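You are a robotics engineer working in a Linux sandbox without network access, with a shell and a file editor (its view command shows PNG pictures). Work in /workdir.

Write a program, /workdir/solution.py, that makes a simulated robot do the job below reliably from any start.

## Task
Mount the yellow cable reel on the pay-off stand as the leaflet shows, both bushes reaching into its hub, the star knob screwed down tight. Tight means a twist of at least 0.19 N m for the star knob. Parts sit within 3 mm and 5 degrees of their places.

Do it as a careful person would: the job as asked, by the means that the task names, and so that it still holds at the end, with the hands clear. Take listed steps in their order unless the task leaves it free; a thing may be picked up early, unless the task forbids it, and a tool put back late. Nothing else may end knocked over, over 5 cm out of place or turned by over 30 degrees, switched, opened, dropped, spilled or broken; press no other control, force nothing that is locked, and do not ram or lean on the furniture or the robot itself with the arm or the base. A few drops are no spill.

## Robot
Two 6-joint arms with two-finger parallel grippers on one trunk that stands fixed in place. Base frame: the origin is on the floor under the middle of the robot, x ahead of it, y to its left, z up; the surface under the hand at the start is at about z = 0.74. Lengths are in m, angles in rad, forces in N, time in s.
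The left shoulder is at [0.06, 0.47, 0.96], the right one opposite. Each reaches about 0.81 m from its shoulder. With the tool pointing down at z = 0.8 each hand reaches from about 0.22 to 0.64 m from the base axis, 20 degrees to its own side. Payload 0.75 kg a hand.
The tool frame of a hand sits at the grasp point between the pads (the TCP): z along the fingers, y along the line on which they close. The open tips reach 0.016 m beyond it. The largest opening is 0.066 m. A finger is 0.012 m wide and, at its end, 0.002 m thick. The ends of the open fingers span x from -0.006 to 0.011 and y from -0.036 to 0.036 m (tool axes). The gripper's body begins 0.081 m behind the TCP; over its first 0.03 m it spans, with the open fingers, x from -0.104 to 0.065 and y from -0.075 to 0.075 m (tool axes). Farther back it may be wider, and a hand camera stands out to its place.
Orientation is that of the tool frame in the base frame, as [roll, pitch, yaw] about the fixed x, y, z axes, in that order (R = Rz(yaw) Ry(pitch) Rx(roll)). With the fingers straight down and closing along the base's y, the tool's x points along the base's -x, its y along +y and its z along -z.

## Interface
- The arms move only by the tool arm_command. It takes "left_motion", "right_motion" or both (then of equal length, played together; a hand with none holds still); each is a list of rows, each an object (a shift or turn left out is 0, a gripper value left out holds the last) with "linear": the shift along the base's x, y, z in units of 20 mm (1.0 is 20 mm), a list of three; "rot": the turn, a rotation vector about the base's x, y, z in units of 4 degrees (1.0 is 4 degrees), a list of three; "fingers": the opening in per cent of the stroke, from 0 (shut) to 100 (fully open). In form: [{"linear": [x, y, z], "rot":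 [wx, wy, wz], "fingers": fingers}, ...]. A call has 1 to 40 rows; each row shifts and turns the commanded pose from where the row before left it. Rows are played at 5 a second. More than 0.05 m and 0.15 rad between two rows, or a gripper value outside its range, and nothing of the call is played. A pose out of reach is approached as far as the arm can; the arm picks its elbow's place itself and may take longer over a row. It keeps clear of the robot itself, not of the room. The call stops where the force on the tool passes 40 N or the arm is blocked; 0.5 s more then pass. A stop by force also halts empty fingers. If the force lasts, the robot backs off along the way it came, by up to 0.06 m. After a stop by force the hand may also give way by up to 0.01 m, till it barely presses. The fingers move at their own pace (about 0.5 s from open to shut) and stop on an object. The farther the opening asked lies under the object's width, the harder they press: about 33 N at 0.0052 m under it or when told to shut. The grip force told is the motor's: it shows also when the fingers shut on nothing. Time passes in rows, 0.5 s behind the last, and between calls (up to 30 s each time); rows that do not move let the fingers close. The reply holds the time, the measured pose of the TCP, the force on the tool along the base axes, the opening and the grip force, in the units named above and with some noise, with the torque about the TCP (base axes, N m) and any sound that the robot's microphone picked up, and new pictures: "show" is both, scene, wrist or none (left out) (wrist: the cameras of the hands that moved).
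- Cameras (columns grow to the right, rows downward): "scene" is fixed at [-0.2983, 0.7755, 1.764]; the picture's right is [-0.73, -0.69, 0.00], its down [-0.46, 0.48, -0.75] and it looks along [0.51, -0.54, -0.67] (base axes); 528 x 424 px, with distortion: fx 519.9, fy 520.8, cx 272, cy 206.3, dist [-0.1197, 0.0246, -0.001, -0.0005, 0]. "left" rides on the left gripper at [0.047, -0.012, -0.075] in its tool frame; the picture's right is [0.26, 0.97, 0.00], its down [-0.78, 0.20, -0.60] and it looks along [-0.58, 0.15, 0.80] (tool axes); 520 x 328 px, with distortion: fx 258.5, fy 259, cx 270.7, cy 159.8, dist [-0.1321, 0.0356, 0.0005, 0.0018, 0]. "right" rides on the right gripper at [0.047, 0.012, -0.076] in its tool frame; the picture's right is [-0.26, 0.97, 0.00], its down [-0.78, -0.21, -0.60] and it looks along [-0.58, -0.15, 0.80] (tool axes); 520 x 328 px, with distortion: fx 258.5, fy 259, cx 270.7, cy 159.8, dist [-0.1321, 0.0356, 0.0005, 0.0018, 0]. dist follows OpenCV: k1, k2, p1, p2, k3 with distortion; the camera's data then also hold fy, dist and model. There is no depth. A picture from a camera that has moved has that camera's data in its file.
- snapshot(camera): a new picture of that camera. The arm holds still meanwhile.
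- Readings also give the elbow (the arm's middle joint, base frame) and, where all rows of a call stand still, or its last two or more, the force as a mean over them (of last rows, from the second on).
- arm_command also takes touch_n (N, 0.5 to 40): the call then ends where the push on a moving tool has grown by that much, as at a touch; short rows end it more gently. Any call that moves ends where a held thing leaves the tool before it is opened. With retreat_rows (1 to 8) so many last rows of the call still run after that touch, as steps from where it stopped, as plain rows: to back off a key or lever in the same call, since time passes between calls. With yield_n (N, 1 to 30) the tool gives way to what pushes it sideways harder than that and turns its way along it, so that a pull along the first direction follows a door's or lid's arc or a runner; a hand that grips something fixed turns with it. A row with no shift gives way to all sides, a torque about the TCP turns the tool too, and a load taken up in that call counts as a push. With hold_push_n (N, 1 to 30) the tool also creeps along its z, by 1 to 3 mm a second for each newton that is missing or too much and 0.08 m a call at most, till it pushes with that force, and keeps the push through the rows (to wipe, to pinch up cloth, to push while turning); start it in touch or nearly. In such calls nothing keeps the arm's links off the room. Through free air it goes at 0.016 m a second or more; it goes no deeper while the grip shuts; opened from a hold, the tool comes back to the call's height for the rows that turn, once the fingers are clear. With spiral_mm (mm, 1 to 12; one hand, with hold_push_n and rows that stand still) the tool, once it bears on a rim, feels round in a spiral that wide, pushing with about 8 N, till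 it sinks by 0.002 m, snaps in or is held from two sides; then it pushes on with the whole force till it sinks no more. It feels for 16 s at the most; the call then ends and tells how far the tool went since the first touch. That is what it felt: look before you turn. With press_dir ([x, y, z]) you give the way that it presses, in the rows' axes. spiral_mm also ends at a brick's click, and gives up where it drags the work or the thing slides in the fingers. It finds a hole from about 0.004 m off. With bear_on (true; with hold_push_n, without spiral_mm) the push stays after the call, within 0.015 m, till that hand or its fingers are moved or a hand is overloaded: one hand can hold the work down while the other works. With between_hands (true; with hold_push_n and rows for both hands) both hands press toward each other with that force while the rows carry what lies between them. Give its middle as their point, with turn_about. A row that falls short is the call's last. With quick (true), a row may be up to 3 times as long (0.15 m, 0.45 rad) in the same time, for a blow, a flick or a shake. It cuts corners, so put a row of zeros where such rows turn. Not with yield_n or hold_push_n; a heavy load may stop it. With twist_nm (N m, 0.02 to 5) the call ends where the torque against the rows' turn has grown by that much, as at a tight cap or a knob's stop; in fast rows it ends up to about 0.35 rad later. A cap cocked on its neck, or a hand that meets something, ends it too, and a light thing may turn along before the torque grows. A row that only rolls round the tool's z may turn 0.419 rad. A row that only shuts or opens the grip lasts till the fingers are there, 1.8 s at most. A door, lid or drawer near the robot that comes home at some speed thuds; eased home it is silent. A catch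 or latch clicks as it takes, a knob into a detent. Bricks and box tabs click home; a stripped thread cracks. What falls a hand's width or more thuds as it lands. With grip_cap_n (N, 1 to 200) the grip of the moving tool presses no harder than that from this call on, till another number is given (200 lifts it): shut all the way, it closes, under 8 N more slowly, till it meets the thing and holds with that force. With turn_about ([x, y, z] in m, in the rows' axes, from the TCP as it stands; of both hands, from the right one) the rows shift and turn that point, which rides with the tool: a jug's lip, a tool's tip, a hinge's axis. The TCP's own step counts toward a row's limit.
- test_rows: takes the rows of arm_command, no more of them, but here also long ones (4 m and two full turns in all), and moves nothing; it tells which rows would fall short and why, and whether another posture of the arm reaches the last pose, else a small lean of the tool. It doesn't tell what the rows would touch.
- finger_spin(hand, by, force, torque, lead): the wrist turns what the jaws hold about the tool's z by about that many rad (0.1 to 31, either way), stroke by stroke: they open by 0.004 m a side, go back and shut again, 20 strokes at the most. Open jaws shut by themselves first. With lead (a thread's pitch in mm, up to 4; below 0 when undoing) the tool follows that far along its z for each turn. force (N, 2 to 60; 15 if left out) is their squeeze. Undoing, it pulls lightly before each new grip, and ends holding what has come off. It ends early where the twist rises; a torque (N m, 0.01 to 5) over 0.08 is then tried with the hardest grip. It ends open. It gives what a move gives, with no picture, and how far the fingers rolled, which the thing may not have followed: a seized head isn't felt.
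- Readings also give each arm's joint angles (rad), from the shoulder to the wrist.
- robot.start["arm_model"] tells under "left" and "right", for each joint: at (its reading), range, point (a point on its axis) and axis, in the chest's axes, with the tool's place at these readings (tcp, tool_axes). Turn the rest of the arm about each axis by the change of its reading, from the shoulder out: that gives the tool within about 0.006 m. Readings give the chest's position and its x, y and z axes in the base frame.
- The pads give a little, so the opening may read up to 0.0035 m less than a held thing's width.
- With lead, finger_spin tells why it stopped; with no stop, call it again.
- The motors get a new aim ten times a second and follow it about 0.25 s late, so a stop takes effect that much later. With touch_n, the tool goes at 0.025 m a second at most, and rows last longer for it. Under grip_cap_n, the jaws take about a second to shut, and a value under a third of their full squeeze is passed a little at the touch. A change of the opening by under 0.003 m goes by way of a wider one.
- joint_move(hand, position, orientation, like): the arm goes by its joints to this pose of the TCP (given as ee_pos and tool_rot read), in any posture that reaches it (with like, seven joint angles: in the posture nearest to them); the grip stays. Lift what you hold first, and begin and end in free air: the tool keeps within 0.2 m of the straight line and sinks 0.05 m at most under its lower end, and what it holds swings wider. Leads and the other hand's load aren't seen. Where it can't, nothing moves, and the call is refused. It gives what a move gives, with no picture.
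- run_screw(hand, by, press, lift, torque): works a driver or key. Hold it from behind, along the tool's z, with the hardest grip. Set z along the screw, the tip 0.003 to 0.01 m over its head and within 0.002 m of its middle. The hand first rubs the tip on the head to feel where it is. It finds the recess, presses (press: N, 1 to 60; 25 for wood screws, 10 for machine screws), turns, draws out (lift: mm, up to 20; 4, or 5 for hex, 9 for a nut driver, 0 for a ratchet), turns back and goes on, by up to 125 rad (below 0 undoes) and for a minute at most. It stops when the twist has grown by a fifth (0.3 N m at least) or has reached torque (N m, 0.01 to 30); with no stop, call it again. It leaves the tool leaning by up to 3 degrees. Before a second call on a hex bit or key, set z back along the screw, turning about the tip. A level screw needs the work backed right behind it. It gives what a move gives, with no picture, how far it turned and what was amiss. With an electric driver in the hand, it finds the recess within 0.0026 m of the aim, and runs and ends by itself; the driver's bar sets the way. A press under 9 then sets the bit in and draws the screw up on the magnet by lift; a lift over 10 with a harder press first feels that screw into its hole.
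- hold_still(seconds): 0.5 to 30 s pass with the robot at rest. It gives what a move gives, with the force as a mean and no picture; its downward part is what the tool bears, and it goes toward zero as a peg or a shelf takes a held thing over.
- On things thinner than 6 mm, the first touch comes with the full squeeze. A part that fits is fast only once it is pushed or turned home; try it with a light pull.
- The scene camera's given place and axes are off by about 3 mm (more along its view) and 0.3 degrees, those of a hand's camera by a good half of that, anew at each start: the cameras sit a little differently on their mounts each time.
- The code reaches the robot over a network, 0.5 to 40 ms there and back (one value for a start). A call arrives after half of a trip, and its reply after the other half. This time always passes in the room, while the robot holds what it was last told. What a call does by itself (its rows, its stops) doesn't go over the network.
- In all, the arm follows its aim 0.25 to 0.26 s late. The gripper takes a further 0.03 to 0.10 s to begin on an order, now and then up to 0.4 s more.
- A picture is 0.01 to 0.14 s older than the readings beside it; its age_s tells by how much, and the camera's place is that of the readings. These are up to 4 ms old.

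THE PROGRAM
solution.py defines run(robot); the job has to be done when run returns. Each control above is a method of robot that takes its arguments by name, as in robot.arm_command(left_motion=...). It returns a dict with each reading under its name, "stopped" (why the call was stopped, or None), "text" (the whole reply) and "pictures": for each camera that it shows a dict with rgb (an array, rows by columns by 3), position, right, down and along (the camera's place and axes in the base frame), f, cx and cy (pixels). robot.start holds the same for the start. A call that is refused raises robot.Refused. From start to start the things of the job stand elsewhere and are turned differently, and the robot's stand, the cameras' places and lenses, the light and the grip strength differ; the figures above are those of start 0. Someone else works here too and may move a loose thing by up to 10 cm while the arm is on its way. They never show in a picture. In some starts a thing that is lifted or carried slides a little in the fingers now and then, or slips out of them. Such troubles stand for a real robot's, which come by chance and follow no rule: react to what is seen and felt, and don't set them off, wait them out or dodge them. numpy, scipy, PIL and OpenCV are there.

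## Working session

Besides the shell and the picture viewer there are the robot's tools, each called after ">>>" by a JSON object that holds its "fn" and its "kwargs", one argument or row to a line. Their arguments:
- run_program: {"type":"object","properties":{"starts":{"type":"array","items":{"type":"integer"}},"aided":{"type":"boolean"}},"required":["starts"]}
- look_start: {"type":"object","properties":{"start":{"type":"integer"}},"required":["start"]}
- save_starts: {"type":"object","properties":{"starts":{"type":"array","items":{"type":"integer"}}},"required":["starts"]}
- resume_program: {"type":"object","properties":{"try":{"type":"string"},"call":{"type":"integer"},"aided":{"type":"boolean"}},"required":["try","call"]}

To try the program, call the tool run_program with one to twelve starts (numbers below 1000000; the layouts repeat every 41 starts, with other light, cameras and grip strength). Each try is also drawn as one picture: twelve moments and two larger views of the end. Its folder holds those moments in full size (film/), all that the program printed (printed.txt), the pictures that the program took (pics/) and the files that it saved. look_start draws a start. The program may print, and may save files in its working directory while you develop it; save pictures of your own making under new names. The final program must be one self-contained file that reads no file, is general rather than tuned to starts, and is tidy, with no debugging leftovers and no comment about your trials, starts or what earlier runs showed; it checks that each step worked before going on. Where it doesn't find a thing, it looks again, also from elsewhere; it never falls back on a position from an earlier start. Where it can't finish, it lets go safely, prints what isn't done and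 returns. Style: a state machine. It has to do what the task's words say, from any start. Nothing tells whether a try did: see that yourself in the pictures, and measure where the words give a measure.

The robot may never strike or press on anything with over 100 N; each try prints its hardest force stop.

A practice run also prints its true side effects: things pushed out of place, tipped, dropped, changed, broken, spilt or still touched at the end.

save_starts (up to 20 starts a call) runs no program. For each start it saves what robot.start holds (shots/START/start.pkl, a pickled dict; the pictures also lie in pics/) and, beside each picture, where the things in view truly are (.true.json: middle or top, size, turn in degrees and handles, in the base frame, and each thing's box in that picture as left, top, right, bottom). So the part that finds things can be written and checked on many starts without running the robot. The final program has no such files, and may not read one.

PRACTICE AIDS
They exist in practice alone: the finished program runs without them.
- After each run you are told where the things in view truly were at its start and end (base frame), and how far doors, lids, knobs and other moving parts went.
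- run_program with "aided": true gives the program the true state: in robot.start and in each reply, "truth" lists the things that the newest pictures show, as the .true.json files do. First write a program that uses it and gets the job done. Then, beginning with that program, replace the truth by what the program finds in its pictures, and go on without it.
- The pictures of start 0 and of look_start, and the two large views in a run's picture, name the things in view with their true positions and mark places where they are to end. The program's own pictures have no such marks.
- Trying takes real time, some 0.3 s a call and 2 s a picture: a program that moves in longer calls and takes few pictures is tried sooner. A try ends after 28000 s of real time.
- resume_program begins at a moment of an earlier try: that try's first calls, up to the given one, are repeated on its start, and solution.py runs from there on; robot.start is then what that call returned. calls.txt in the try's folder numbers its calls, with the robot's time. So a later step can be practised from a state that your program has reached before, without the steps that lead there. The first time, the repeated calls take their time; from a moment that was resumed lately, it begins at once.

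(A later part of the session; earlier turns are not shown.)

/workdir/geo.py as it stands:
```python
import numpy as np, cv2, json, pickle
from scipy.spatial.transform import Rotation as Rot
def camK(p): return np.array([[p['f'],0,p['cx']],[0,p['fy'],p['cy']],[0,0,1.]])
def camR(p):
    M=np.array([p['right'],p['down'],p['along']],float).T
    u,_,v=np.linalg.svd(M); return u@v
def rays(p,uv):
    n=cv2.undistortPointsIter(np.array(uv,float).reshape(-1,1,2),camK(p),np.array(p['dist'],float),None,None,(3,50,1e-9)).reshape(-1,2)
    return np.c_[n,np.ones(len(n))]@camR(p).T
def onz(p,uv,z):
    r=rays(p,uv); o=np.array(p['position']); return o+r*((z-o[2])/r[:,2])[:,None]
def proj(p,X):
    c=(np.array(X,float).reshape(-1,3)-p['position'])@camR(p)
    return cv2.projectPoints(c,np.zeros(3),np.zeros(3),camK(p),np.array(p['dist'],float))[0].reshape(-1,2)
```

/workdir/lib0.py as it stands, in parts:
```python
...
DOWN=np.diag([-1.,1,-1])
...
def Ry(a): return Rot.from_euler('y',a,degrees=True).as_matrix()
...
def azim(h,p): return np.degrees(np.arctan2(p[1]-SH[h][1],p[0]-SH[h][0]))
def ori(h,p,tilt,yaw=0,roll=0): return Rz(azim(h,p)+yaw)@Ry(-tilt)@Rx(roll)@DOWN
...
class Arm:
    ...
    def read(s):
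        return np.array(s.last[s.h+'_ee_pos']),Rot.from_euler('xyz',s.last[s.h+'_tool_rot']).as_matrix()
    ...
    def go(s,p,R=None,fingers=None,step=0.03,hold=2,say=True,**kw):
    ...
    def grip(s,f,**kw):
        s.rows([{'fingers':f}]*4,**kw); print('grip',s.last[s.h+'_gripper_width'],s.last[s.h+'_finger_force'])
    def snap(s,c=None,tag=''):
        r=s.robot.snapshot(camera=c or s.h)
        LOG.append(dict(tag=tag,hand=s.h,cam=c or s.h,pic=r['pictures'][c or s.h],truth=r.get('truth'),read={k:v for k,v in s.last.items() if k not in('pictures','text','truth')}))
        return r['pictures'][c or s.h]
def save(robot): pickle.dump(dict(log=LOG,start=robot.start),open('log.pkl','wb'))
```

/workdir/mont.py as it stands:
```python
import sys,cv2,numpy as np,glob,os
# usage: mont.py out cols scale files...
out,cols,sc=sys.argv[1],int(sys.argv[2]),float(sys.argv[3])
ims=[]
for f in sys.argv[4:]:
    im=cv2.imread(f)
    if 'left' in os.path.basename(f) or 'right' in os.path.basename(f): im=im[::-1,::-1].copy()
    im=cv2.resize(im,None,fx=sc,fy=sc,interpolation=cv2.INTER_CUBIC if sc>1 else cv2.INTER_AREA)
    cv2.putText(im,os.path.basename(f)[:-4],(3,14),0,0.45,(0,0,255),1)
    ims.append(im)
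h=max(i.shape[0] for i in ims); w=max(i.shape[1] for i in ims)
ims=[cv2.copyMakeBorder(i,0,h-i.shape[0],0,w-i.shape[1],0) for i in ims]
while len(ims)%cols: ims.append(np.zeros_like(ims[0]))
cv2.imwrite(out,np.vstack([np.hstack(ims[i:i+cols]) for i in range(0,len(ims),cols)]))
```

>>> {"fn": "run_program", "kwargs": {
  "starts": [0],
  "aided": true
}}

```text
start 0: the program ran to its end; ended at 114 s after 87 calls; force stops 0; side effects: none; picture: runs/005_start0/film.png
truly, at the start (base frame, m): cork brake disc middle [0.433, -0.043, 0.744], turned 145.0 degrees; flanged bush middle [0.446, -0.204, 0.752], turned -19.0 degrees; yellow cable reel middle [0.462, 0.325, 0.773], turned -90.0 degrees; flanged bush middle [0.331, -0.103, 0.752], turned -106.0 degrees; brake spring middle [0.261, 0.135, 0.751], turned -63.0 degrees; star knob middle [0.528, -0.14, 0.752], turned -21.0 degrees
truly, at the end (base frame, m): cork brake disc middle [0.433, -0.043, 0.744], turned 145.0 degrees; flanged bush middle [0.446, -0.204, 0.752], turned -19.0 degrees; yellow cable reel middle [0.462, 0.325, 0.773], turned -90.0 degrees; flanged bush middle [0.331, -0.103, 0.752], turned -106.0 degrees; brake spring middle [0.261, 0.135, 0.751], turned -63.0 degrees; star knob middle [0.528, -0.14, 0.752], turned -21.0 degrees; orbit crank middle [0.377, -0.765, 0.753], turned -90.0 degrees
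r 4.2 [ 0.25 -0.5   1.05] err [ 0.6 -0.8  8.4] [ 0.89 -0.17 -0.09] None [2.7, 0.8, 2.5]
l 6.5 [0.25 0.5  1.05] err [0.2 0.4 2.4] [-0.32 -0.17  0.03] None [3.5, -0.8, 2.6]
l 72.0 [0.25 0.5  1.05] err [ 1.2 -0.5  9. ] [-1.18 -0.52 -0.04] None [3.5, -0.6, 1.7]
r 113.7 [ 0.25 -0.5   1.05] err [ 1.6  4.1 15.7] [ 0.9  -1.37  0.39] None [-1.0, 0.4, -3.9]
```

```bash
cd /workdir; ls runs/005_start0/pics/*.png | tail -n +5 | awk 'NR%3==1' | head -12| xargs python3 mont.py view/a.png 3 0.9
```

```text
(no output)
```

View /workdir/view/a.png

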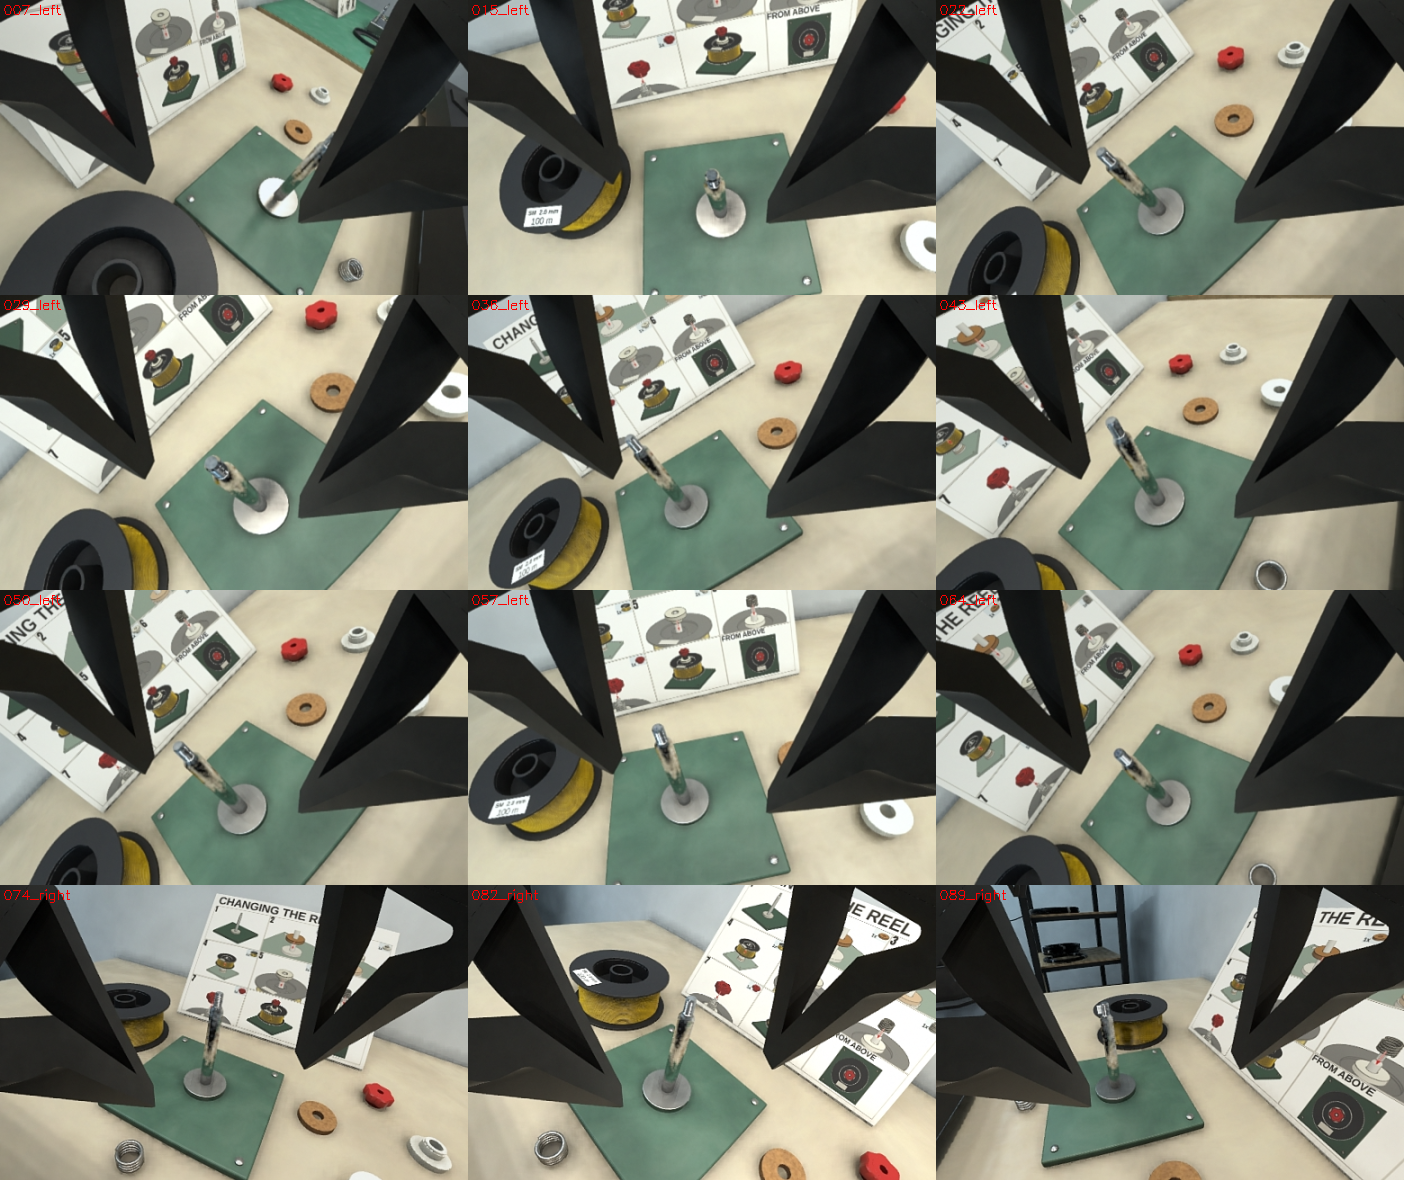

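```bash
cd /workdir; cat > cal1.py <<'E'
from geo import *
from scipy.optimize import least_squares
from scipy.ndimage import map_coordinates as mc
import sys
def P(p,R,t,X):
    c=(X-t)@R; x,y=c[:,0]/c[:,2],c[:,1]/c[:,2]; k1,k2,p1,p2,_=p['dist']; r=x*x+y*y; g=1+k1*r+k2*r*r
    return np.c_[p['f']*(x*g+2*p1*x*y+p2*(r+2*x*x))+p['cx'],p['fy']*(y*g+p1*(r+2*y*y)+2*p2*x*y)+p['cy']]
def Rz(a): return Rot.from_euler('z',a).as_matrix()
# g: cx,cy,yaw,half,ztop,screw,zscrew,rc,zc
def curves(g,t,truth):
    out=[]; C=np.array([g[0],g[1],0]); 
    for k in range(4):
        M=Rz(g[2]+k*np.pi/2); n=M[:,0]; near=(t-C)@n>g[3]+0.003
        s=np.linspace(-.092,.092,40)
        X=C+np.c_[np.full(40,g[3]),s,np.full(40,0.74 if near else g[4])]@M.T
        out.append(('green',X,np.tile(n,(40,1)),np.tile(M[:,1],(40,1)),0.3 if near else 1))
    def circ(kind,c,r,N,w=1,far=False):
        a=np.arange(N)*2*np.pi/N; n=np.c_[np.cos(a),np.sin(a),0*a]; T=np.c_[-np.sin(a),np.cos(a),0*a]
        out.append((kind,np.array(c)+r*n,n,T,w))
    circ('collar',[g[0],g[1],g[8]],g[7],48)
    for k in range(4):
        c=C+Rz(g[2]+k*np.pi/2)@[g[5],g[5],g[6]]; circ('screw',c,g[9],10,0.7)
    for th in truth:
        c=th['centre']
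        if 'reel' in th['name']: circ('reel',[c[0]+g[10],c[1]+g[11],0.806],0.082,60,.5)
        if 'cork' in th['name']: circ('cork',[c[0]+g[12],c[1]+g[13],0.749],0.028,30,.5)
    return out
def chans(p):
    im=p['rgb'].astype(np.float32); r,gr,b=im[...,0],im[...,1],im[...,2]; s=r+gr+b+30
    return dict(green=(gr-r)/s*3,lum=im.mean(2)/255,greenl=(gr-r)/80,cork=(r-b)/s*3)
def search(p,ch,R,t,cv,span):
    obs=[]
    for kind,X,n,T,w in cv:
        u=P(p,R,t,X); tt=P(p,R,t,X+T*1e-4)-u; tt/=np.linalg.norm(tt,axis=1)[:,None]; nn=np.c_[-tt[:,1],tt[:,0]]
        nn*=np.sign(((P(p,R,t,X+n*1e-4)-u)*nn).sum(1))[:,None]
        sp=span if kind!='screw' else 2.5
        s=np.arange(-sp-1,sp+1.01,.25); q=u[:,None]+s[None,:,None]*nn[:,None]
        f=lambda im: mc(im,[q[...,1],q[...,0]],order=1,mode='nearest')
        lum=f(ch['lum'])
        v={'green':lambda:-f(ch['greenl']),'collar':lambda:-lum,'screw':lambda:-lum,'reel':lambda:lum,'cork':lambda:lum}[kind]()
        from scipy.ndimage import gaussian_filter1d as gf
        d=gf(v,3,axis=1,order=1)*4; i=d[:,4:-4].argmax(1)+4; k=np.arange(len(u))
        a,b,c=d[k,i-1],d[k,i],d[k,i+1]; off=s[i]+.25*np.clip((a-c)/(2*(a-2*b+c)-1e-9),-1,1)
        ok=(b>{'green':.05,'collar':.03,'screw':.03,'reel':.08,'cork':.03}[kind])&(u[:,0]>4)&(u[:,0]<515)&(u[:,1]>4)&(u[:,1]<323)&(((X-t)@R)[:,2]>.05)&(np.abs(((X-t)@R)[:,0]/((X-t)@R)[:,2])<1.2)
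        if kind!='reel': ok&=lum[k[:,None],np.clip(i[:,None]+np.arange(-12,13),0,len(s)-1)].min(1)>.17
        if kind in('reel','cork','collar'): ok&=((X-t)*n).sum(1)>0
        if kind=='screw' and span>3: ok[:]=False
        obs.append((u+off[:,None]*nn,nn,ok*w))
    return obs
def resid(p,R,t,cv,obs):
    X=np.vstack([c[1] for c in cv]); u=np.vstack([o[0] for o in obs]); n=np.vstack([o[1] for o in obs]); w=np.hstack([o[2] for o in obs])
    return np.where(w>0,((P(p,R,t,X)-u)*n).sum(1)*w,0)
def pose(p,x): return Rot.from_rotvec(x[:3]).as_matrix()@camR(p),np.array(p['position'])+x[3:]
def fitview(p,g,truth,x,spans=(25,15,8,5,3,2,2)):
    ch=chans(p)
    for span in spans:
        R,t=pose(p,x); cv=curves(g,t,truth); obs=search(p,ch,R,t,cv,span)
        x=least_squares(lambda x:np.r_[resid(p,*pose(p,x),cv,obs),x[3:]*span*10],x,loss='cauchy',f_scale=span/5,x_scale=[1,1,1,.2,.2,.2]).x
    r=resid(p,*pose(p,x),cv,obs); r=r[r!=0]
    return x,obs,r
if __name__=='__main__':
    D=pickle.load(open('runs/005_start0/log.pkl','rb')); truth=D['start']['truth']
    V=[l for l in D['log'] if l['cam']!='scene']
    g=np.array([0.398,0.115,np.radians(4),0.1,0.75,0.088,0.751,0.028,0.758,0.004,0,0,0,0])
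    xs=[np.zeros(6) for l in V]
    for it in range(4):
        O=[]
        for i,l in enumerate(V):
            if it==1:
                same=[x for x,m in zip(xs,V) if m['cam']==l['cam']]; 
                c=[fitview(l['pic'],g,truth,x0) for x0 in (xs[i],np.median(same,0))]
                xs[i],obs,r=max(c,key=lambda c:(abs(c[2])<.6).sum())
            else: xs[i],obs,r=fitview(l['pic'],g,truth,xs[i],(25,15,8,5,3,2,2) if it==0 else (4,2,2))
            O.append(obs)
            if it==3: print(i,l['cam'][0],np.degrees(xs[i][:3]).round(2),(xs[i][3:]*1e3).round(1),len(r),(abs(r)<.6).sum(),np.median(abs(r)).round(2))
        ts=[pose(l['pic'],x)[1] for l,x in zip(V,xs)]
        def f(z):
            gg=z[:14]; return np.hstack([resid(l['pic'],*pose(l['pic'],z[14+6*i:20+6*i]),curves(gg,ts[i],truth),O[i]) for i,l in enumerate(V)]+[gg[10:]*2e4])
        n=len(resid(V[0]['pic'],*pose(V[0]['pic'],xs[0]),curves(g,ts[0],truth),O[0]))
        z=np.r_[g,np.hstack(xs)]
        for gn in range(8):
            r0=f(z); J=np.zeros((len(r0),len(z)))
            for k in range(14): dz=z.copy(); dz[k]+=1e-6; J[:,k]=(f(dz)-r0)/1e-6
            for k in range(6):
                dz=z.copy(); dz[14+k::6]+=1e-6; d=(f(dz)-r0)/1e-6
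                for i in range(len(V)): J[i*n:(i+1)*n,14+6*i+k]=d[i*n:(i+1)*n]
            w=1/(1+(r0/.5)**2); z-=np.linalg.solve(J.T@(J*w[:,None])+np.eye(len(z))*1e3,J.T@(w*r0))
        g=z[:14]; xs=list(z[14:].reshape(-1,6)); print(g.round(4))
    pickle.dump((g,xs),open('cal1.pkl','wb'))
E
time python3 cal1.py
```

```text
[ 0.4009  0.1175  0.0301  0.1007  0.7485  0.0869  0.749   0.03    0.7577
  0.0029 -0.      0.      0.     -0.    ]
[ 0.3987  0.1184  0.0077  0.0999  0.7496  0.086   0.7502  0.0299  0.7589
  0.0029  0.      0.     -0.     -0.    ]
[ 0.3973  0.1193  0.      0.0994  0.7504  0.0856  0.7509  0.0297  0.7595
  0.0029  0.      0.     -0.     -0.    ]
0 l [ 3.8  -2.96 -0.93] [-3.1 -6.  -4.3] 194 184 0.12
1 l [-0.28 -4.35 -2.98] [ -4.3 -11.   -3.7] 244 230 0.11
2 l [ 2.11 -3.35 -2.41] [ 0.6 -6.  -0.1] 195 185 0.16
3 l [ 2.57 -4.87 -0.44] [-6.3 -9.4 -9.8] 185 174 0.11
4 l [ 1.28 -5.14 -0.75] [ -6.9 -10.   -4.7] 196 188 0.09
5 l [ 3.03 -3.42 -1.63] [-2.2 -5.1 -5. ] 182 177 0.11
6 l [ 0.64 -5.35 -1.85] [-5.9 -9.2 -7.1] 195 194 0.09
7 l [ 1.73 -4.4  -1.99] [-1.7 -8.6 -4.1] 178 167 0.08
8 l [ 2.46 -3.38 -2.1 ] [ 0.1 -4.6 -1.8] 199 193 0.12
9 l [ 1.46 -5.14 -1.53] [-5.2 -8.8 -6.4] 184 180 0.08
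10 l [ 3.15 -4.01 -0.9 ] [-4.7 -9.1 -5.7] 177 164 0.12
11 l [ 0.84 -5.05 -1.8 ] [-6.  -8.4 -7.5] 220 210 0.11
12 l [ 0.36 -5.39 -1.86] [-5.9 -9.2 -8.1] 221 215 0.09
13 l [ 1.18 -4.69 -2.38] [-4.4 -8.7 -5.7] 186 182 0.13
14 l [-0.09 -4.92 -2.51] [ -4.6 -10.3  -5.2] 194 191 0.09
15 l [ 0.75 -4.68 -2.41] [-3.1 -9.8 -4.2] 180 179 0.07
16 l [ 0.72 -5.21 -2.23] [-4.4 -9.9 -5. ] 188 188 0.08
17 l [ 2.18 -3.7  -1.66] [ 0.7 -6.9 -0.4] 199 193 0.12
18 l [ 0.53 -5.19 -2.22] [-4.7 -9.4 -5.9] 179 179 0.07
19 l [ 3.22 -4.12 -1.11] [-5.2 -8.1 -9.3] 166 157 0.11
20 l [ 0.66 -4.9  -2.36] [-4.2 -9.5 -6.1] 195 193 0.09
21 l [ 1.37 -5.09 -1.27] [-5.  -9.  -8.5] 181 178 0.07
22 l [ 0.87 -4.98 -2.21] [-3.7 -9.2 -6. ] 197 195 0.07
23 l [ 1.78 -4.96 -0.91] [-4.4 -8.8 -6.8] 212 210 0.06
24 l [ 0.72 -5.11 -1.85] [ -4.1 -10.   -4.8] 185 185 0.06
25 l [ 2.64 -4.56 -0.76] [-4.4 -8.7 -9.1] 214 211 0.06
26 r [ 0.15 -2.35  0.41] [-6.4  4.2 -3.6] 184 163 0.09
27 r [ 1.07 -1.66  1.99] [-10.1   6.5  -5.7] 199 197 0.08
28 r [ 0.82 -2.22  1.07] [-7.4  6.5 -4.3] 197 193 0.08
29 r [ 0.91 -1.91  1.56] [-6.5  4.2 -2.9] 238 229 0.1
30 r [ 0.86 -1.98  1.57] [-9.5  6.2 -4.9] 194 194 0.07
31 r [ 0.94 -2.14  0.88] [-7.   5.6 -4.3] 235 229 0.07
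32 r [ 0.9  -1.93  1.62] [-5.4  4.  -2.5] 228 223 0.09
33 r [ 0.11 -2.44  0.86] [-5.1  3.5 -2.1] 161 147 0.06
34 r [ 0.85 -2.18  0.85] [-6.4  5.1 -4. ] 225 222 0.1
35 r [ 0.45 -2.41  0.93] [-6.   4.1 -3.2] 204 187 0.08
36 r [ 0.93 -1.95  1.71] [-7.9  4.6 -2.6] 211 197 0.1
37 r [ 0.31 -2.24  0.62] [-5.2  4.  -3.2] 189 177 0.07
38 r [-0.26 -2.57  0.31] [-6.6  3.8 -2.3] 177 158 0.1
39 r [ 0.71 -2.31  0.95] [-6.   4.4 -3.9] 217 207 0.12
[ 0.397   0.1196 -0.0016  0.0992  0.7508  0.0855  0.7513  0.0297  0.7599
  0.0028  0.      0.     -0.     -0.    ]
real	1m37.096s
user	1m41.250s
sys	0m0.492s
```

```bash
cd /workdir; cat > cal2.py <<'E'
from cal1 import *
np.set_printoptions(linewidth=200,suppress=True)
D=pickle.load(open('runs/005_start0/log.pkl','rb')); V=[l for l in D['log'] if l['cam']!='scene']
g,xs=pickle.load(open('cal1.pkl','rb'))
AM=D['start']['arm_model']
def fk(h,q):
    m=AM[h]; R=np.eye(3); t=np.zeros(3); ax=[];pt=[]
    for i in range(7):
        a=np.array(m['axis'][i]); p=np.array(m['point'][i])
        if i==2: continue
        ax.append(R@a); pt.append(R@p+t+[0,0,.96])
        Ri=Rot.from_rotvec(a/np.linalg.norm(a)*(q[i]-m['at'][i])).as_matrix()
        t=t+R@(p-Ri@p); R=R@Ri
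    return R@np.array(m['tcp'])+t+[0,0,.96],R@np.array(m['tool_axes']).T,np.array(ax),np.array(pt)
for h in('left','right'):
    rows=[]
    for l,x in zip(V,xs):
        if l['cam']!=h: continue
        p=l['pic']; rd=l['read']; tp=np.array(rd[h+'_ee_pos']); Q=Rot.from_euler('xyz',rd[h+'_tool_rot']).as_matrix()
        dR=Rot.from_rotvec(x[:3]).as_matrix(); ttrue=np.array(p['position'])+x[3:]+dR@(tp-p['position'])
        q=rd[h+'_joint angles']; f,F,ax,pt=fk(h,q)
        rows.append((x[:3],ttrue-tp,Q,ax,pt,tp,q))
        if len(rows)<13: print(h[0],'tool rot',np.degrees(Q.T@x[:3]).round(1),'dTCP',((ttrue-tp)*1e3).round(1),'in tool',(Q.T@(ttrue-tp)*1e3).round(1),np.round(q,2),((f-tp)*1e3).round(1))
    print(Q.T@(np.array(p['position'])-tp),Q.T@camR(p))
    for name,use in (('tool6',(0,1,0)),('joints',(1,0,0)),('joints+tool',(1,1,0)),('joints+tool+grav',(1,1,1))):
        A=[];b=[]
        for w,d,Q,ax,pt,tp,q in rows:
            J=np.vstack([ax.T*.2,np.cross(ax,tp-pt).T]); T=np.block([[Q*.2,np.zeros((3,3))],[np.zeros((3,3)),Q*.2]])
            tau=np.cross(tp-0.1*Q[:,2]-pt,[0,0,-1]); tau=(tau*ax).sum(1)
            A.append(np.hstack([m for m,u in zip((J,T,J*tau*5),use) if u])); b.append(np.r_[w*.2,d])
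        A=np.vstack(A); b=np.hstack(b); z=np.linalg.solve(A.T@A+1e-4*np.eye(A.shape[1]),A.T@b); r=(b-A@z).reshape(-1,6)
        print(name,np.degrees(z).round(2),'res deg',np.degrees(r[:,:3].std(0)/.2).round(2),'mm',(r[:,3:].std(0)*1e3).round(2))
E
python3 cal2.py
```

```text
l tool rot [-4.2  2.5  0.8] dTCP [-0.5 -1.6 -7.1] in tool [-0.3  1.2  7.2] [ 0.33  0.36  0.    1.47  0.31  1.47 -0.88] [-0.1 -0.1  0.2]
l tool rot [-1.2 -4.2  3.1] dTCP [ -1.7 -14.4   1.6] in tool [ -7.7 -12.4  -0.9] [ 1.23 -0.17  0.    2.23 -0.42  0.91  0.83] [-0.3  0.6 -0.8]
l tool rot [-2.7  1.   3.7] dTCP [ 1.4 -5.3 -0.4] in tool [-5.1  0.5  2. ] [ 0.54 -0.12  0.    2.17  0.11  0.74 -1.  ] [ 0.   0.1 -0.4]
l tool rot [-3.9 -3.8 -0.8] dTCP [ 0.7 -5.5 -6.9] in tool [-4.2 -5.3  5.8] [0.78 0.6  0.   1.03 0.1  1.79 0.48] [0.2 0.1 0.1]
l tool rot [-5.2  0.1 -1.4] dTCP [ 0.5 -7.8 -2.7] in tool [-8.1 -1.3 -0.8] [ 0.97  0.68  0.    0.85 -0.26  1.96 -0.44] [-0.1 -0.5  0.7]
l tool rot [-4.2  1.1  2.2] dTCP [ 0.5 -2.1 -6. ] in tool [-1.1  0.8  6.3] [ 0.5   0.12  0.    1.87  0.33  1.15 -0.61] [ 0.3  0.3 -0.1]
l tool rot [-4.7 -3.3  0.3] dTCP [ 0.7 -9.4 -2.5] in tool [-7.8 -5.9 -0.3] [ 1.08  0.46  0.    1.35 -0.24  1.55  0.24] [ 0.3  0.2 -0.6]
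l tool rot [-4.6 -0.9  2.3] dTCP [ 2.4 -7.7 -2.1] in tool [-7.8 -1.9  2.3] [ 0.78  0.17  0.    1.78 -0.05  1.13 -0.24] [0.  0.4 0. ]
l tool rot [-3.   0.8  3.5] dTCP [ 1.4 -3.7 -1.8] in tool [-3.1 -0.3  3. ] [ 0.5  -0.18  0.    2.21  0.22  0.8  -0.82] [-0.1 -0.1  0.1]
l tool rot [-5.1 -2.1 -0.4] dTCP [ 1.9 -7.3 -3. ] in tool [-7.4 -3.2  0.1] [ 0.93  0.65  0.    1.08 -0.2   1.72  0.01] [0.  0.1 0.3]
l tool rot [-4.9  1.6  0.1] dTCP [ 0.1 -4.7 -7.5] in tool [-5.1  0.5  7.2] [ 0.58  0.56  0.    1.21  0.18  1.61 -0.64] [ 0.2 -0.4  0.6]
l tool rot [-1.7 -4.7  2.2] dTCP [-0.1 -8.8 -2.4] in tool [-1.6 -8.5  2.7] [ 1.04  0.19  0.    1.72 -0.08  1.15  0.84] [ 0.5 -0.2  0.3]
[ 0.04641351 -0.01309206 -0.0752803 ] [[ 0.25685392 -0.77553053 -0.57669616]
 [ 0.9664495   0.20685136  0.15227568]
 [ 0.00119595 -0.59646032  0.80264167]]
tool6 [-3.85 -2.04  1.32 -1.7  -1.16  0.59] res deg [2.05 1.1  1.21] mm [2.93 3.34 2.99]
joints [ 2.55  0.27  0.31 -4.68 -2.24  2.25] res deg [0.34 0.28 0.14] mm [0.75 1.18 1.06]
joints+tool [ 2.15  0.61 -0.29 -4.34 -1.66  0.64 -0.47 -0.46 -1.13  0.3  -0.61  0.11] res deg [0.18 0.2  0.12] mm [0.79 0.92 0.74]
joints+tool+grav [ 2.15  0.56  1.02 -4.38 -1.68  0.8  -0.43 -0.49 -0.99  0.22 -0.64  0.08  0.    0.01 -0.89  0.43 -0.23  0.14] res deg [0.21 0.17 0.11] mm [0.85 0.83 0.65]
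r tool rot [ 2.  -0.5 -1.1] dTCP [-4.9  5.2 -3.2] in tool [-2.6  4.5  5.8] [ 0.68  0.78  0.    0.87  0.42  1.47 -0.69] [0.1 0.2 0.2]
r tool rot [-0.3 -2.4 -1.3] dTCP [-9.4 10.9 -3.1] in tool [ 1.  14.7 -1.1] [ 1.37  0.64  0.    1.09 -0.42  1.35  0.78] [ 0.1 -0.  -0.5]
r tool rot [-0.  -2.1 -1.3] dTCP [-5.1  9.2 -2. ] in tool [1.8 9.9 3.6] [1.03 0.63 0.   1.06 0.11 1.32 0.66] [ 0.  -0.1 -0.1]
r tool rot [ 1.9 -1.  -1.4] dTCP [-6.2  6.7 -1.3] in tool [-7.3  5.6  0.6] [ 1.06  0.52  0.    1.15 -0.15  1.25 -0.6 ] [-0.4  0.3  0.2]
r tool rot [ 1.1 -2.  -1.1] dTCP [-8.4  9.4 -2.2] in tool [-3.7 12.3 -0.5] [ 1.2   0.79  0.    0.79 -0.28  1.49  0.18] [-0.6  0.1 -0.1]
r tool rot [ 0.4 -2.  -1.2] dTCP [-4.8  8.3 -2. ] in tool [-0.7  9.   3.9] [1.   0.58 0.   1.   0.16 1.44 0.37] [0.3 0.2 0.1]
r tool rot [ 1.5 -1.3 -1.7] dTCP [-5.4  6.4 -0.5] in tool [-6.   5.8  0.6] [ 1.02  0.4   0.    1.39 -0.09  1.06 -0.47] [ 0.1 -0.1 -0.5]
r tool rot [ 1.8 -0.3 -1.7] dTCP [-4.5  4.8 -1.1] in tool [-3.7  4.9  2.6] [ 0.72  0.37  0.    1.52  0.33  0.92 -0.94] [0.1 0.6 0.9]
r tool rot [ 0.3 -2.  -1.4] dTCP [-4.3  7.5 -1.6] in tool [0.1 7.9 4. ] [0.96 0.48 0.   1.21 0.23 1.26 0.37] [-0.4  0.3 -0.1]
r tool rot [ 1.9 -0.6 -1.6] dTCP [-5.1  5.6 -1.9] in tool [-4.   5.5  3.8] [ 0.86  0.49  0.    1.35  0.27  1.06 -0.7 ] [0.2 0.1 0.4]
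r tool rot [ 0.5 -2.  -1.8] dTCP [-7.3  8.  -0.1] in tool [-1.6 10.7  0.1] [ 1.1   0.44  0.    1.43 -0.1   1.03  0.25] [-0.  -0.4 -0.6]
r tool rot [ 1.8 -0.5 -1.3] dTCP [-4.2  5.2 -2.4] in tool [-3.3  4.4  4.4] [ 0.72  0.62  0.    1.05  0.32  1.33 -0.74] [-0.2  0.1 -0.1]
[ 0.04760044  0.0122226  -0.0751067 ] [[-0.25559058 -0.77585911 -0.57681548]
 [ 0.96678465 -0.20453054 -0.15327981]
 [ 0.00094716 -0.59683322  0.80236476]]
tool6 [ 1.12 -1.32 -1.41 -0.66  2.17  0.76] res deg [1.01 0.27 0.26] mm [3.28 1.67 2.13]
joints [ 1.35 -0.54  1.36 -1.28 -2.63  0.18] res deg [0.22 0.13 0.19] mm [0.83 1.81 1.15]
joints+tool [ 1.01  0.02  0.52 -1.13 -2.15  0.15  0.22 -0.18 -0.3   0.45  1.01 -0.24] res deg [0.16 0.11 0.12] mm [0.59 0.65 0.71]
joints+tool+grav [ 1.01 -0.96  0.05 -1.12 -2.04  0.08  0.21 -0.22 -0.22  0.4   1.01 -0.07  0.    0.34  0.31  0.62 -0.47 -0.02] res deg [0.18 0.12 0.1 ] mm [0.53 0.61 0.58]
```

```bash
cd /workdir; cat >> cal2.py <<'E'
    if h=='left':
        prev=None
        for w,d,Q,ax,pt,tp,q in rows:
            J=np.vstack([ax.T*.2,np.cross(ax,tp-pt).T]); T=np.block([[Q*.2,np.zeros((3,3))],[np.zeros((3,3)),Q*.2]])
            tau=(np.cross(tp-0.1*Q[:,2]-pt,[0,0,-1])*ax).sum(1)
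            dq=np.linalg.solve(J,np.r_[w*.2,d]-T@np.r_[0,0,0,z[9:12]])
            qq=np.delete(q,2)
            print(np.degrees(dq).round(2),tau.round(2)[1:5],'' if prev is None else (qq-prev).round(2)); prev=qq
E
python3 cal2.py | sed -n 20,45p
```

```text
[ 2.06 -0.28  0.81 -4.28 -2.67  1.43] [ 0.44  0.28 -0.03 -0.02] 
[ 3.15  0.93 -0.23 -5.66 -1.41  3.54] [0.29 0.29 0.03 0.01] [ 0.9  -0.52  0.76 -0.73 -0.56  1.7 ]
[ 2.27  0.21 -0.08 -4.53 -2.05  1.78] [ 0.32  0.3  -0.01  0.03] [-0.7   0.05 -0.06  0.53 -0.17 -1.82]
[ 2.12 -0.28  1.14 -4.79 -2.7   1.69] [ 0.49  0.27 -0.01 -0.03] [ 0.24  0.72 -1.14 -0.01  1.04  1.47]
[ 2.02  0.46  0.03 -4.34 -2.03  1.68] [ 0.5   0.27  0.02 -0.03] [ 0.19  0.09 -0.19 -0.36  0.17 -0.92]
[ 2.19  0.11  0.25 -4.38 -2.5   1.61] [ 0.37  0.28 -0.03 -0.  ] [-0.47 -0.56  1.02  0.59 -0.81 -0.17]
[ 2.35  0.37  0.24 -4.81 -2.18  2.15] [ 0.46  0.27  0.02 -0.02] [ 0.58  0.33 -0.52 -0.56  0.4   0.85]
[ 2.43  0.44 -0.04 -4.86 -2.22  2.27] [0.39 0.29 0.   0.01] [-0.3  -0.29  0.43  0.18 -0.42 -0.48]
[ 2.33  0.14  0.07 -4.56 -2.33  1.83] [ 0.3   0.3  -0.01  0.03] [-0.29 -0.35  0.43  0.28 -0.33 -0.57]
[ 2.03  0.25  0.3  -4.57 -2.2   1.71] [ 0.49  0.27  0.02 -0.03] [ 0.43  0.83 -1.13 -0.43  0.92  0.82]
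[ 2.21  0.11  0.52 -4.39 -2.6   1.76] [ 0.48  0.27 -0.02 -0.02] [-0.35 -0.08  0.13  0.38 -0.11 -0.64]
[ 2.65  0.16  0.56 -5.37 -2.36  2.71] [0.41 0.29 0.01 0.01] [ 0.46 -0.38  0.5  -0.26 -0.46  1.48]
[ 2.34  0.49  0.15 -4.87 -1.99  2.16] [ 0.46  0.27  0.03 -0.02] [ 0.12  0.28 -0.37 -0.18  0.4  -0.3 ]
[ 3.07  0.31  0.47 -5.9  -2.8   3.61] [0.35 0.28 0.   0.02] [-0.28 -0.46  0.72  0.22 -0.7  -0.45]
[ 2.74  0.65 -0.09 -5.07 -1.47  2.72] [ 0.37  0.27  0.03 -0.01] [ 0.35  0.11 -0.23 -0.35  0.39  0.78]
[ 2.53  0.59 -0.1  -4.95 -2.05  2.48] [ 0.39  0.28  0.02 -0.  ] [-0.24  0.09 -0.05  0.16 -0.1  -0.98]
[ 2.88  0.41  0.26 -5.23 -1.95  2.91] [ 0.38  0.28  0.03 -0.01] [ 0.05 -0.08 -0.02 -0.09  0.15  0.35]
[ 2.13  0.4  -0.28 -4.37 -1.86  1.65] [0.38 0.3  0.   0.02] [-0.41 -0.07  0.04  0.31 -0.18 -1.06]
[ 2.31  0.45  0.11 -4.84 -2.01  2.18] [ 0.45  0.27  0.03 -0.02] [ 0.45  0.37 -0.35 -0.32  0.34  1.02]
[ 2.21 -0.06  0.67 -4.76 -2.57  1.86] [ 0.44  0.27 -0.02 -0.02] [-0.45 -0.02  0.01  0.57 -0.01  0.14]
[ 2.56  0.5   0.12 -5.17 -2.06  2.66] [ 0.4   0.28  0.02 -0.  ] [ 0.41 -0.18  0.29 -0.48 -0.28  0.05]
[ 2.25  0.28  0.33 -4.89 -2.22  1.98] [ 0.46  0.28  0.   -0.01] [-0.06  0.19 -0.4   0.19  0.31  0.22]
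[ 2.49  0.45  0.1  -5.06 -1.93  2.49] [ 0.41  0.28  0.02 -0.01] [ 0.04 -0.17  0.34 -0.2  -0.2  -0.19]
[ 2.41  0.2   0.42 -4.77 -2.54  2.05] [ 0.42  0.29 -0.   -0.01] [-0.16 -0.   -0.22  0.26  0.25 -0.47]
[ 2.37  0.63 -0.19 -4.75 -1.92  2.13] [ 0.43  0.28  0.02 -0.01] [ 0.19  0.08  0.03 -0.27 -0.05 -0.02]
[ 2.46  0.02  0.54 -4.92 -2.49  2.13] [ 0.4   0.29 -0.02 -0.01] [-0.3  -0.12  0.07  0.43 -0.02  0.67]
```

```bash
cd /workdir; cat > cal3.py <<'E'
exec(open('cal2.py').read().split("for h in('left'")[0])
def skew(v): return np.array([[0,-v[2],v[1]],[v[2],0,-v[0]],[-v[1],v[0],0]])
def model(z,l,use):
    h=l['cam']; o=5+(h=='right')*18; rd=l['read']; p=l['pic']
    q=np.array(rd[h+'_joint angles']); f,F,ax,pt=fk(h,q)
    tau=(np.cross(f-0.1*F[:,2]-pt,[0,0,-1])*ax).sum(1)
    dq=z[o:o+6]+use*z[o+12:o+18]*tau*5
    f2,F2,_,_=fk(h,q+np.insert(dq,2,0))
    dR=F2@F.T; tp=np.array(rd[h+'_ee_pos'])
    c=tp+(f2-f)+dR@(np.array(p['position'])-tp)+F2@z[o+9:o+12]
    R=Rot.from_rotvec(F2@z[o+6:o+9]).as_matrix()@dR@camR(p)
    return R,c
S=np.array([g[0],g[1],.755])
for use in (0,1):
  def res(z):
    out=[]
    for l,x in zip(V,xs):
        R,c=pose(l['pic'],x); M=Rz(z[2]); R=M@R; c=S+M@(c-S)*(1+z[3])+[z[0],z[1],z[4]]
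        R2,c2=model(z,l,use)
        out.append(np.r_[Rot.from_matrix(R@R2.T).as_rotvec()*.15,R2@(R.T@(S+[z[0],z[1],z[4]]-c))+c2-(S+[z[0],z[1],z[4]])])
    return np.array(out)
  pr=np.r_[1,1,1,1,.0003,([.04]*6+[.003]*3+[.0015]*3+[.01]*6)*2]
  z=least_squares(lambda z:np.r_[res(z).ravel()/.0005,z/pr],np.zeros(41)).x
  r=res(z); print('stand',z[:5].round(4))
  for o in(5,23): print(np.degrees(z[o:o+9]).round(2),(z[o+9:o+12]*1e3).round(2),np.degrees(z[o+12:o+18]).round(2))
  print(np.degrees(r[:,:3].std(0)/.15).round(3),(r[:,3:].std(0)*1e3).round(2))
print(np.c_[np.degrees(r[:,:3]/.15),r[:,3:]*1e3].round(2)[:16])
E
python3 cal3.py
```

```text
stand [ 0.0053  0.0015  0.0007  0.0014 -0.    ]
[ 1.44  0.72 -0.6  -4.32 -1.49  1.18 -0.47 -0.39  0.01] [ 0.46 -2.3   1.55] [ 0.  0.  0. -0. -0. -0.]
[ 0.62  0.44 -0.3  -1.09 -1.92 -0.49  0.13 -0.03 -0.04] [ 0.28  3.03 -0.12] [0. 0. 0. 0. 0. 0.]
[0.111 0.164 0.085] [0.31 0.36 0.38]
stand [0.0062 0.0009 0.0005 0.0018 0.0001]
[ 1.42  1.19 -0.14 -4.33 -1.56  1.15 -0.45 -0.37  0.01] [ 0.19 -2.17  0.75] [-0.   -0.15 -0.4  -0.63 -0.23  0.  ]
[ 0.54  0.29 -0.13 -1.1  -1.95 -0.55  0.11 -0.03 -0.03] [ 0.35  2.84 -0.55] [-0.    0.06 -0.1  -0.17  0.18 -0.  ]
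[0.103 0.161 0.09 ] [0.3  0.33 0.35]
[[ 0.18 -0.01 -0.12  0.25  0.11 -0.7 ]
 [-0.01 -0.16 -0.05  0.45  0.03  0.72]
 [ 0.19  0.1  -0.23  0.02 -0.26 -0.63]
 [-0.02 -0.19  0.13 -0.36 -0.07 -0.29]
 [ 0.2   0.23  0.09 -0.19 -0.07  0.01]
 [ 0.06 -0.01 -0.17 -0.2   0.39 -0.55]
 [-0.01 -0.15  0.06  0.24 -0.    0.25]
 [ 0.15 -0.04 -0.   -0.51  0.49  0.01]
 [ 0.09 -0.   -0.26  0.02  0.11 -0.41]
 [ 0.03  0.07  0.07 -0.71 -0.05 -0.28]
 [ 0.27  0.06  0.01 -0.2   1.05  0.15]
 [-0.14 -0.4  -0.05  0.41 -0.38  0.22]
 [-0.01 -0.14  0.06  0.17 -0.39  0.5 ]
 [ 0.04 -0.53 -0.03  0.01  0.53  0.32]
 [-0.07 -0.17  0.05  0.81 -0.48  0.16]
 [ 0.14 -0.1   0.08 -0.22  0.12  0.24]]
```

```bash
cd /workdir; cat > exp.py <<'E'
def run(robot):
    L=Arm(robot,'left'); R=Arm(robot,'right')
    R.go([0.30,-0.40,1.0],DOWN,say=False); L.go([0.3,0.50,1.0],DOWN,say=False)
    for a,p in ((L,[0.33,0.55,0.84]),(R,[0.36,-0.36,0.84])):
        a.go(p,Ry(15)@DOWN,say=False)
        for f in (100,75,50,25,0,100):
            a.grip(f); a.snap(tag='finger')
    p=np.array([0.40,0.0,0.95]); Q=ori('right',p,20)
    R.go(p,Q)
    for k in range(6): R.go(p,Q,hold=1)
    az=Rz(azim('right',p))
    for ax in range(3):
        q0=R.read()[0]; out=[]
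        for s in [1]*5+[-1]*10+[1]*5:
            R.rows([{'linear':list(az[:,ax]*s*0.002/0.02)}]); out.append(az.T@(R.read()[0]-q0)*1e3)
        print(ax); print(np.array(out).T.round(1))
    print(R.last['text'])
    L.go([0.33,0.25,0.95],ori('left',[.33,.25,0],30,-20),say=False); R.go([0.36,0.0,0.86],ori('right',[.36,0,0],0,0),say=False)
    L.snap(); R.go([0.36,0.0,0.86],ori('right',[.36,0,0],0,60),say=False); L.snap(); R.go([0.36,0.0,0.86],ori('right',[.36,0,0],0,-30),say=False); L.snap()
    save(robot)
E
sed -i 's/^LOG=\[\]/LOG=[]; np.set_printoptions(linewidth=200,suppress=True)/' lib0.py; cat lib0.py exp.py > solution.py
```

```text
(no output)
```

>>> {"fn": "run_program", "kwargs": {
  "starts": [0]
}}

```text
start 0: the program ran to its end; ended at 92 s after 102 calls; force stops 0; side effects: none; picture: runs/006_start0/film.png
truly, at the start (base frame, m): cork brake disc middle [0.433, -0.043, 0.744], turned 145.0 degrees; flanged bush middle [0.446, -0.204, 0.752], turned -19.0 degrees; yellow cable reel middle [0.462, 0.325, 0.773], turned -90.0 degrees; flanged bush middle [0.331, -0.103, 0.752], turned -106.0 degrees; brake spring middle [0.261, 0.135, 0.751], turned -63.0 degrees; star knob middle [0.528, -0.14, 0.752], turned -21.0 degrees
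truly, at the end (base frame, m): cork brake disc middle [0.433, -0.043, 0.744], turned 145.0 degrees; flanged bush middle [0.446, -0.204, 0.752], turned -19.0 degrees; yellow cable reel middle [0.462, 0.325, 0.773], turned -90.0 degrees; flanged bush middle [0.331, -0.103, 0.752], turned -106.0 degrees; brake spring middle [0.261, 0.135, 0.751], turned -63.0 degrees; star knob middle [0.528, -0.14, 0.752], turned -21.0 degrees; pay-off leaflet middle [0.698, 0.089, 0.873], turned -86.0 degrees
 0.033 0.0
grip 0.017 0.0
grip 0.0002 25.4
grip 0.066 0.1
r 32.1 [0.4  0.   0.95] err [ 1.5 -1.4 -8. ] [-0.35  0.5   0.02] None [-5.5, -6.1, -1.5]
r 33.1 [0.4  0.   0.95] err [ 1.  -0.4 -6.8] [-0.58  0.18 -0.01] None [-3.5, -4.8, -2.2]
r 34.0 [0.4  0.   0.95] err [ 0.2 -0.3 -5.3] [-0.54  0.43  0.19] None [1.3, 1.9, -1.4]
r 34.9 [0.4  0.   0.95] err [ 0.1  0.1 -4.3] [-0.4   0.53  0.24] None [1.0, 1.2, -3.7]
r 35.8 [0.4  0.   0.95] err [1.7 1.  3.2] [ 0.3  -0.26 -0.18] None [4.8, 5.7, -0.5]
r 36.7 [0.4  0.   0.95] err [1.3 0.3 1.9] [ 0.36 -0.37 -0.03] None [6.6, 9.0, 0.8]
r 37.6 [0.4  0.   0.95] err [-0.1  1.1  2. ] [ 0.36 -0.37 -0.03] None [6.2, 8.8, 0.0]
0
[[  0.    0.8   2.5   4.3   7.2   7.3   5.5   3.5   1.3  -1.2  -2.8  -4.3  -6.6  -8.2 -10.3 -10.3  -9.1  -7.   -4.9  -3.1]
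 [  0.1   1.2   1.    1.1   1.3   1.2   1.3   1.    1.2   2.    2.    2.1   2.1   2.    2.1   2.1   2.    2.1   2.1   2.4]
 [  0.2   2.6   6.1   9.4   9.6   9.6   6.5   2.2  -1.5  -0.8  -1.1  -1.6  -1.2  -0.6  -1.7  -1.6   0.3   4.8   9.7   9.8]]
1
[[  1.    0.9   0.9   1.    0.9   1.    1.2   1.3   1.4   1.3   1.3   1.2   1.4   1.2   1.3   1.3   1.1   1.2   1.1   1.2]
 [ -0.2   1.4   4.4   7.1   8.2   8.3   7.    4.    2.4  -0.1  -1.9  -3.7  -5.7  -7.8 -10.4 -10.4  -7.7  -6.3  -4.8  -2.1]
 [  0.4   0.4   0.5   0.7   0.7   0.8   0.7   0.7   0.6   0.7   0.5   0.4   0.2   0.2   0.2   0.1  -0.3  -0.2  -0.2  -0.3]]
2
[[ 0.1 -0.7 -0.1 -0.1 -0.   0.3  0.5  1.3  1.1  1.9  1.7  2.1  1.4  1.1  0.3  0.3 -0.3 -0.8 -0.3 -0.6]
 [ 0.4  0.7  0.5  0.7  0.9  1.   1.   1.1  1.2  1.3  1.   1.3  1.1  1.2  1.2  1.2  1.   1.1  1.   0.9]
 [ 0.   1.   3.4  4.7  6.4  6.6  6.7  6.1  4.6  4.5  3.3  1.6 -1.5 -3.9 -6.  -6.2 -6.6 -6.4 -3.8 -2.8]]
t: 80.7
left_ee_pos: [0.327, 0.5493, 0.8407]
left_tool_rot: [-3.135, -0.26, 3.135]
left_ft_force: [0.3, -0.1, 1.4]
left_torque: [-0.04, -0.02, 0.01]
left_gripper_width: 0.0658
left_finger_force: 0.2
left_joint angles: [-0.248, 0.187, 0.0, 2.161, -0.066, 1.051, -0.213]
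left_elbow: [0.1699, 0.4983, 1.2466]
right_ee_pos: [0.3975, -0.0003, 0.9587]
right_tool_rot: [3.141, 0.367, -2.197]
right_ft_force: [-4.2, -5.2, -2.3]
right_torque: [0.16, -0.08, 0.03]
right_gripper_width: 0.066
right_finger_force: 0.1
right_joint angles: [0.948, 0.559, 0.0, 1.14, -0.002, 1.079, 0.003]
right_elbow: [0.1812, -0.2996, 1.1815]
right joints allow a turn about the tool's z of: [2.967, -2.967]
chest position: [-0.0002, 0.0001, 0.96]
chest axes: [[1.0, 0.0, 0.0], [0.0, 1.0, 0.0], [0.0, 0.0, 1.0]]
```

```bash
cd /workdir; ls runs/006_start0/pics/*.png | tail -n +4 | awk 'NR==1||NR==3||NR==5||NR==7||NR==9||NR==11||NR>12' | xargs python3 mont.py view/a.png 3 1
```

```text
(no output)
```

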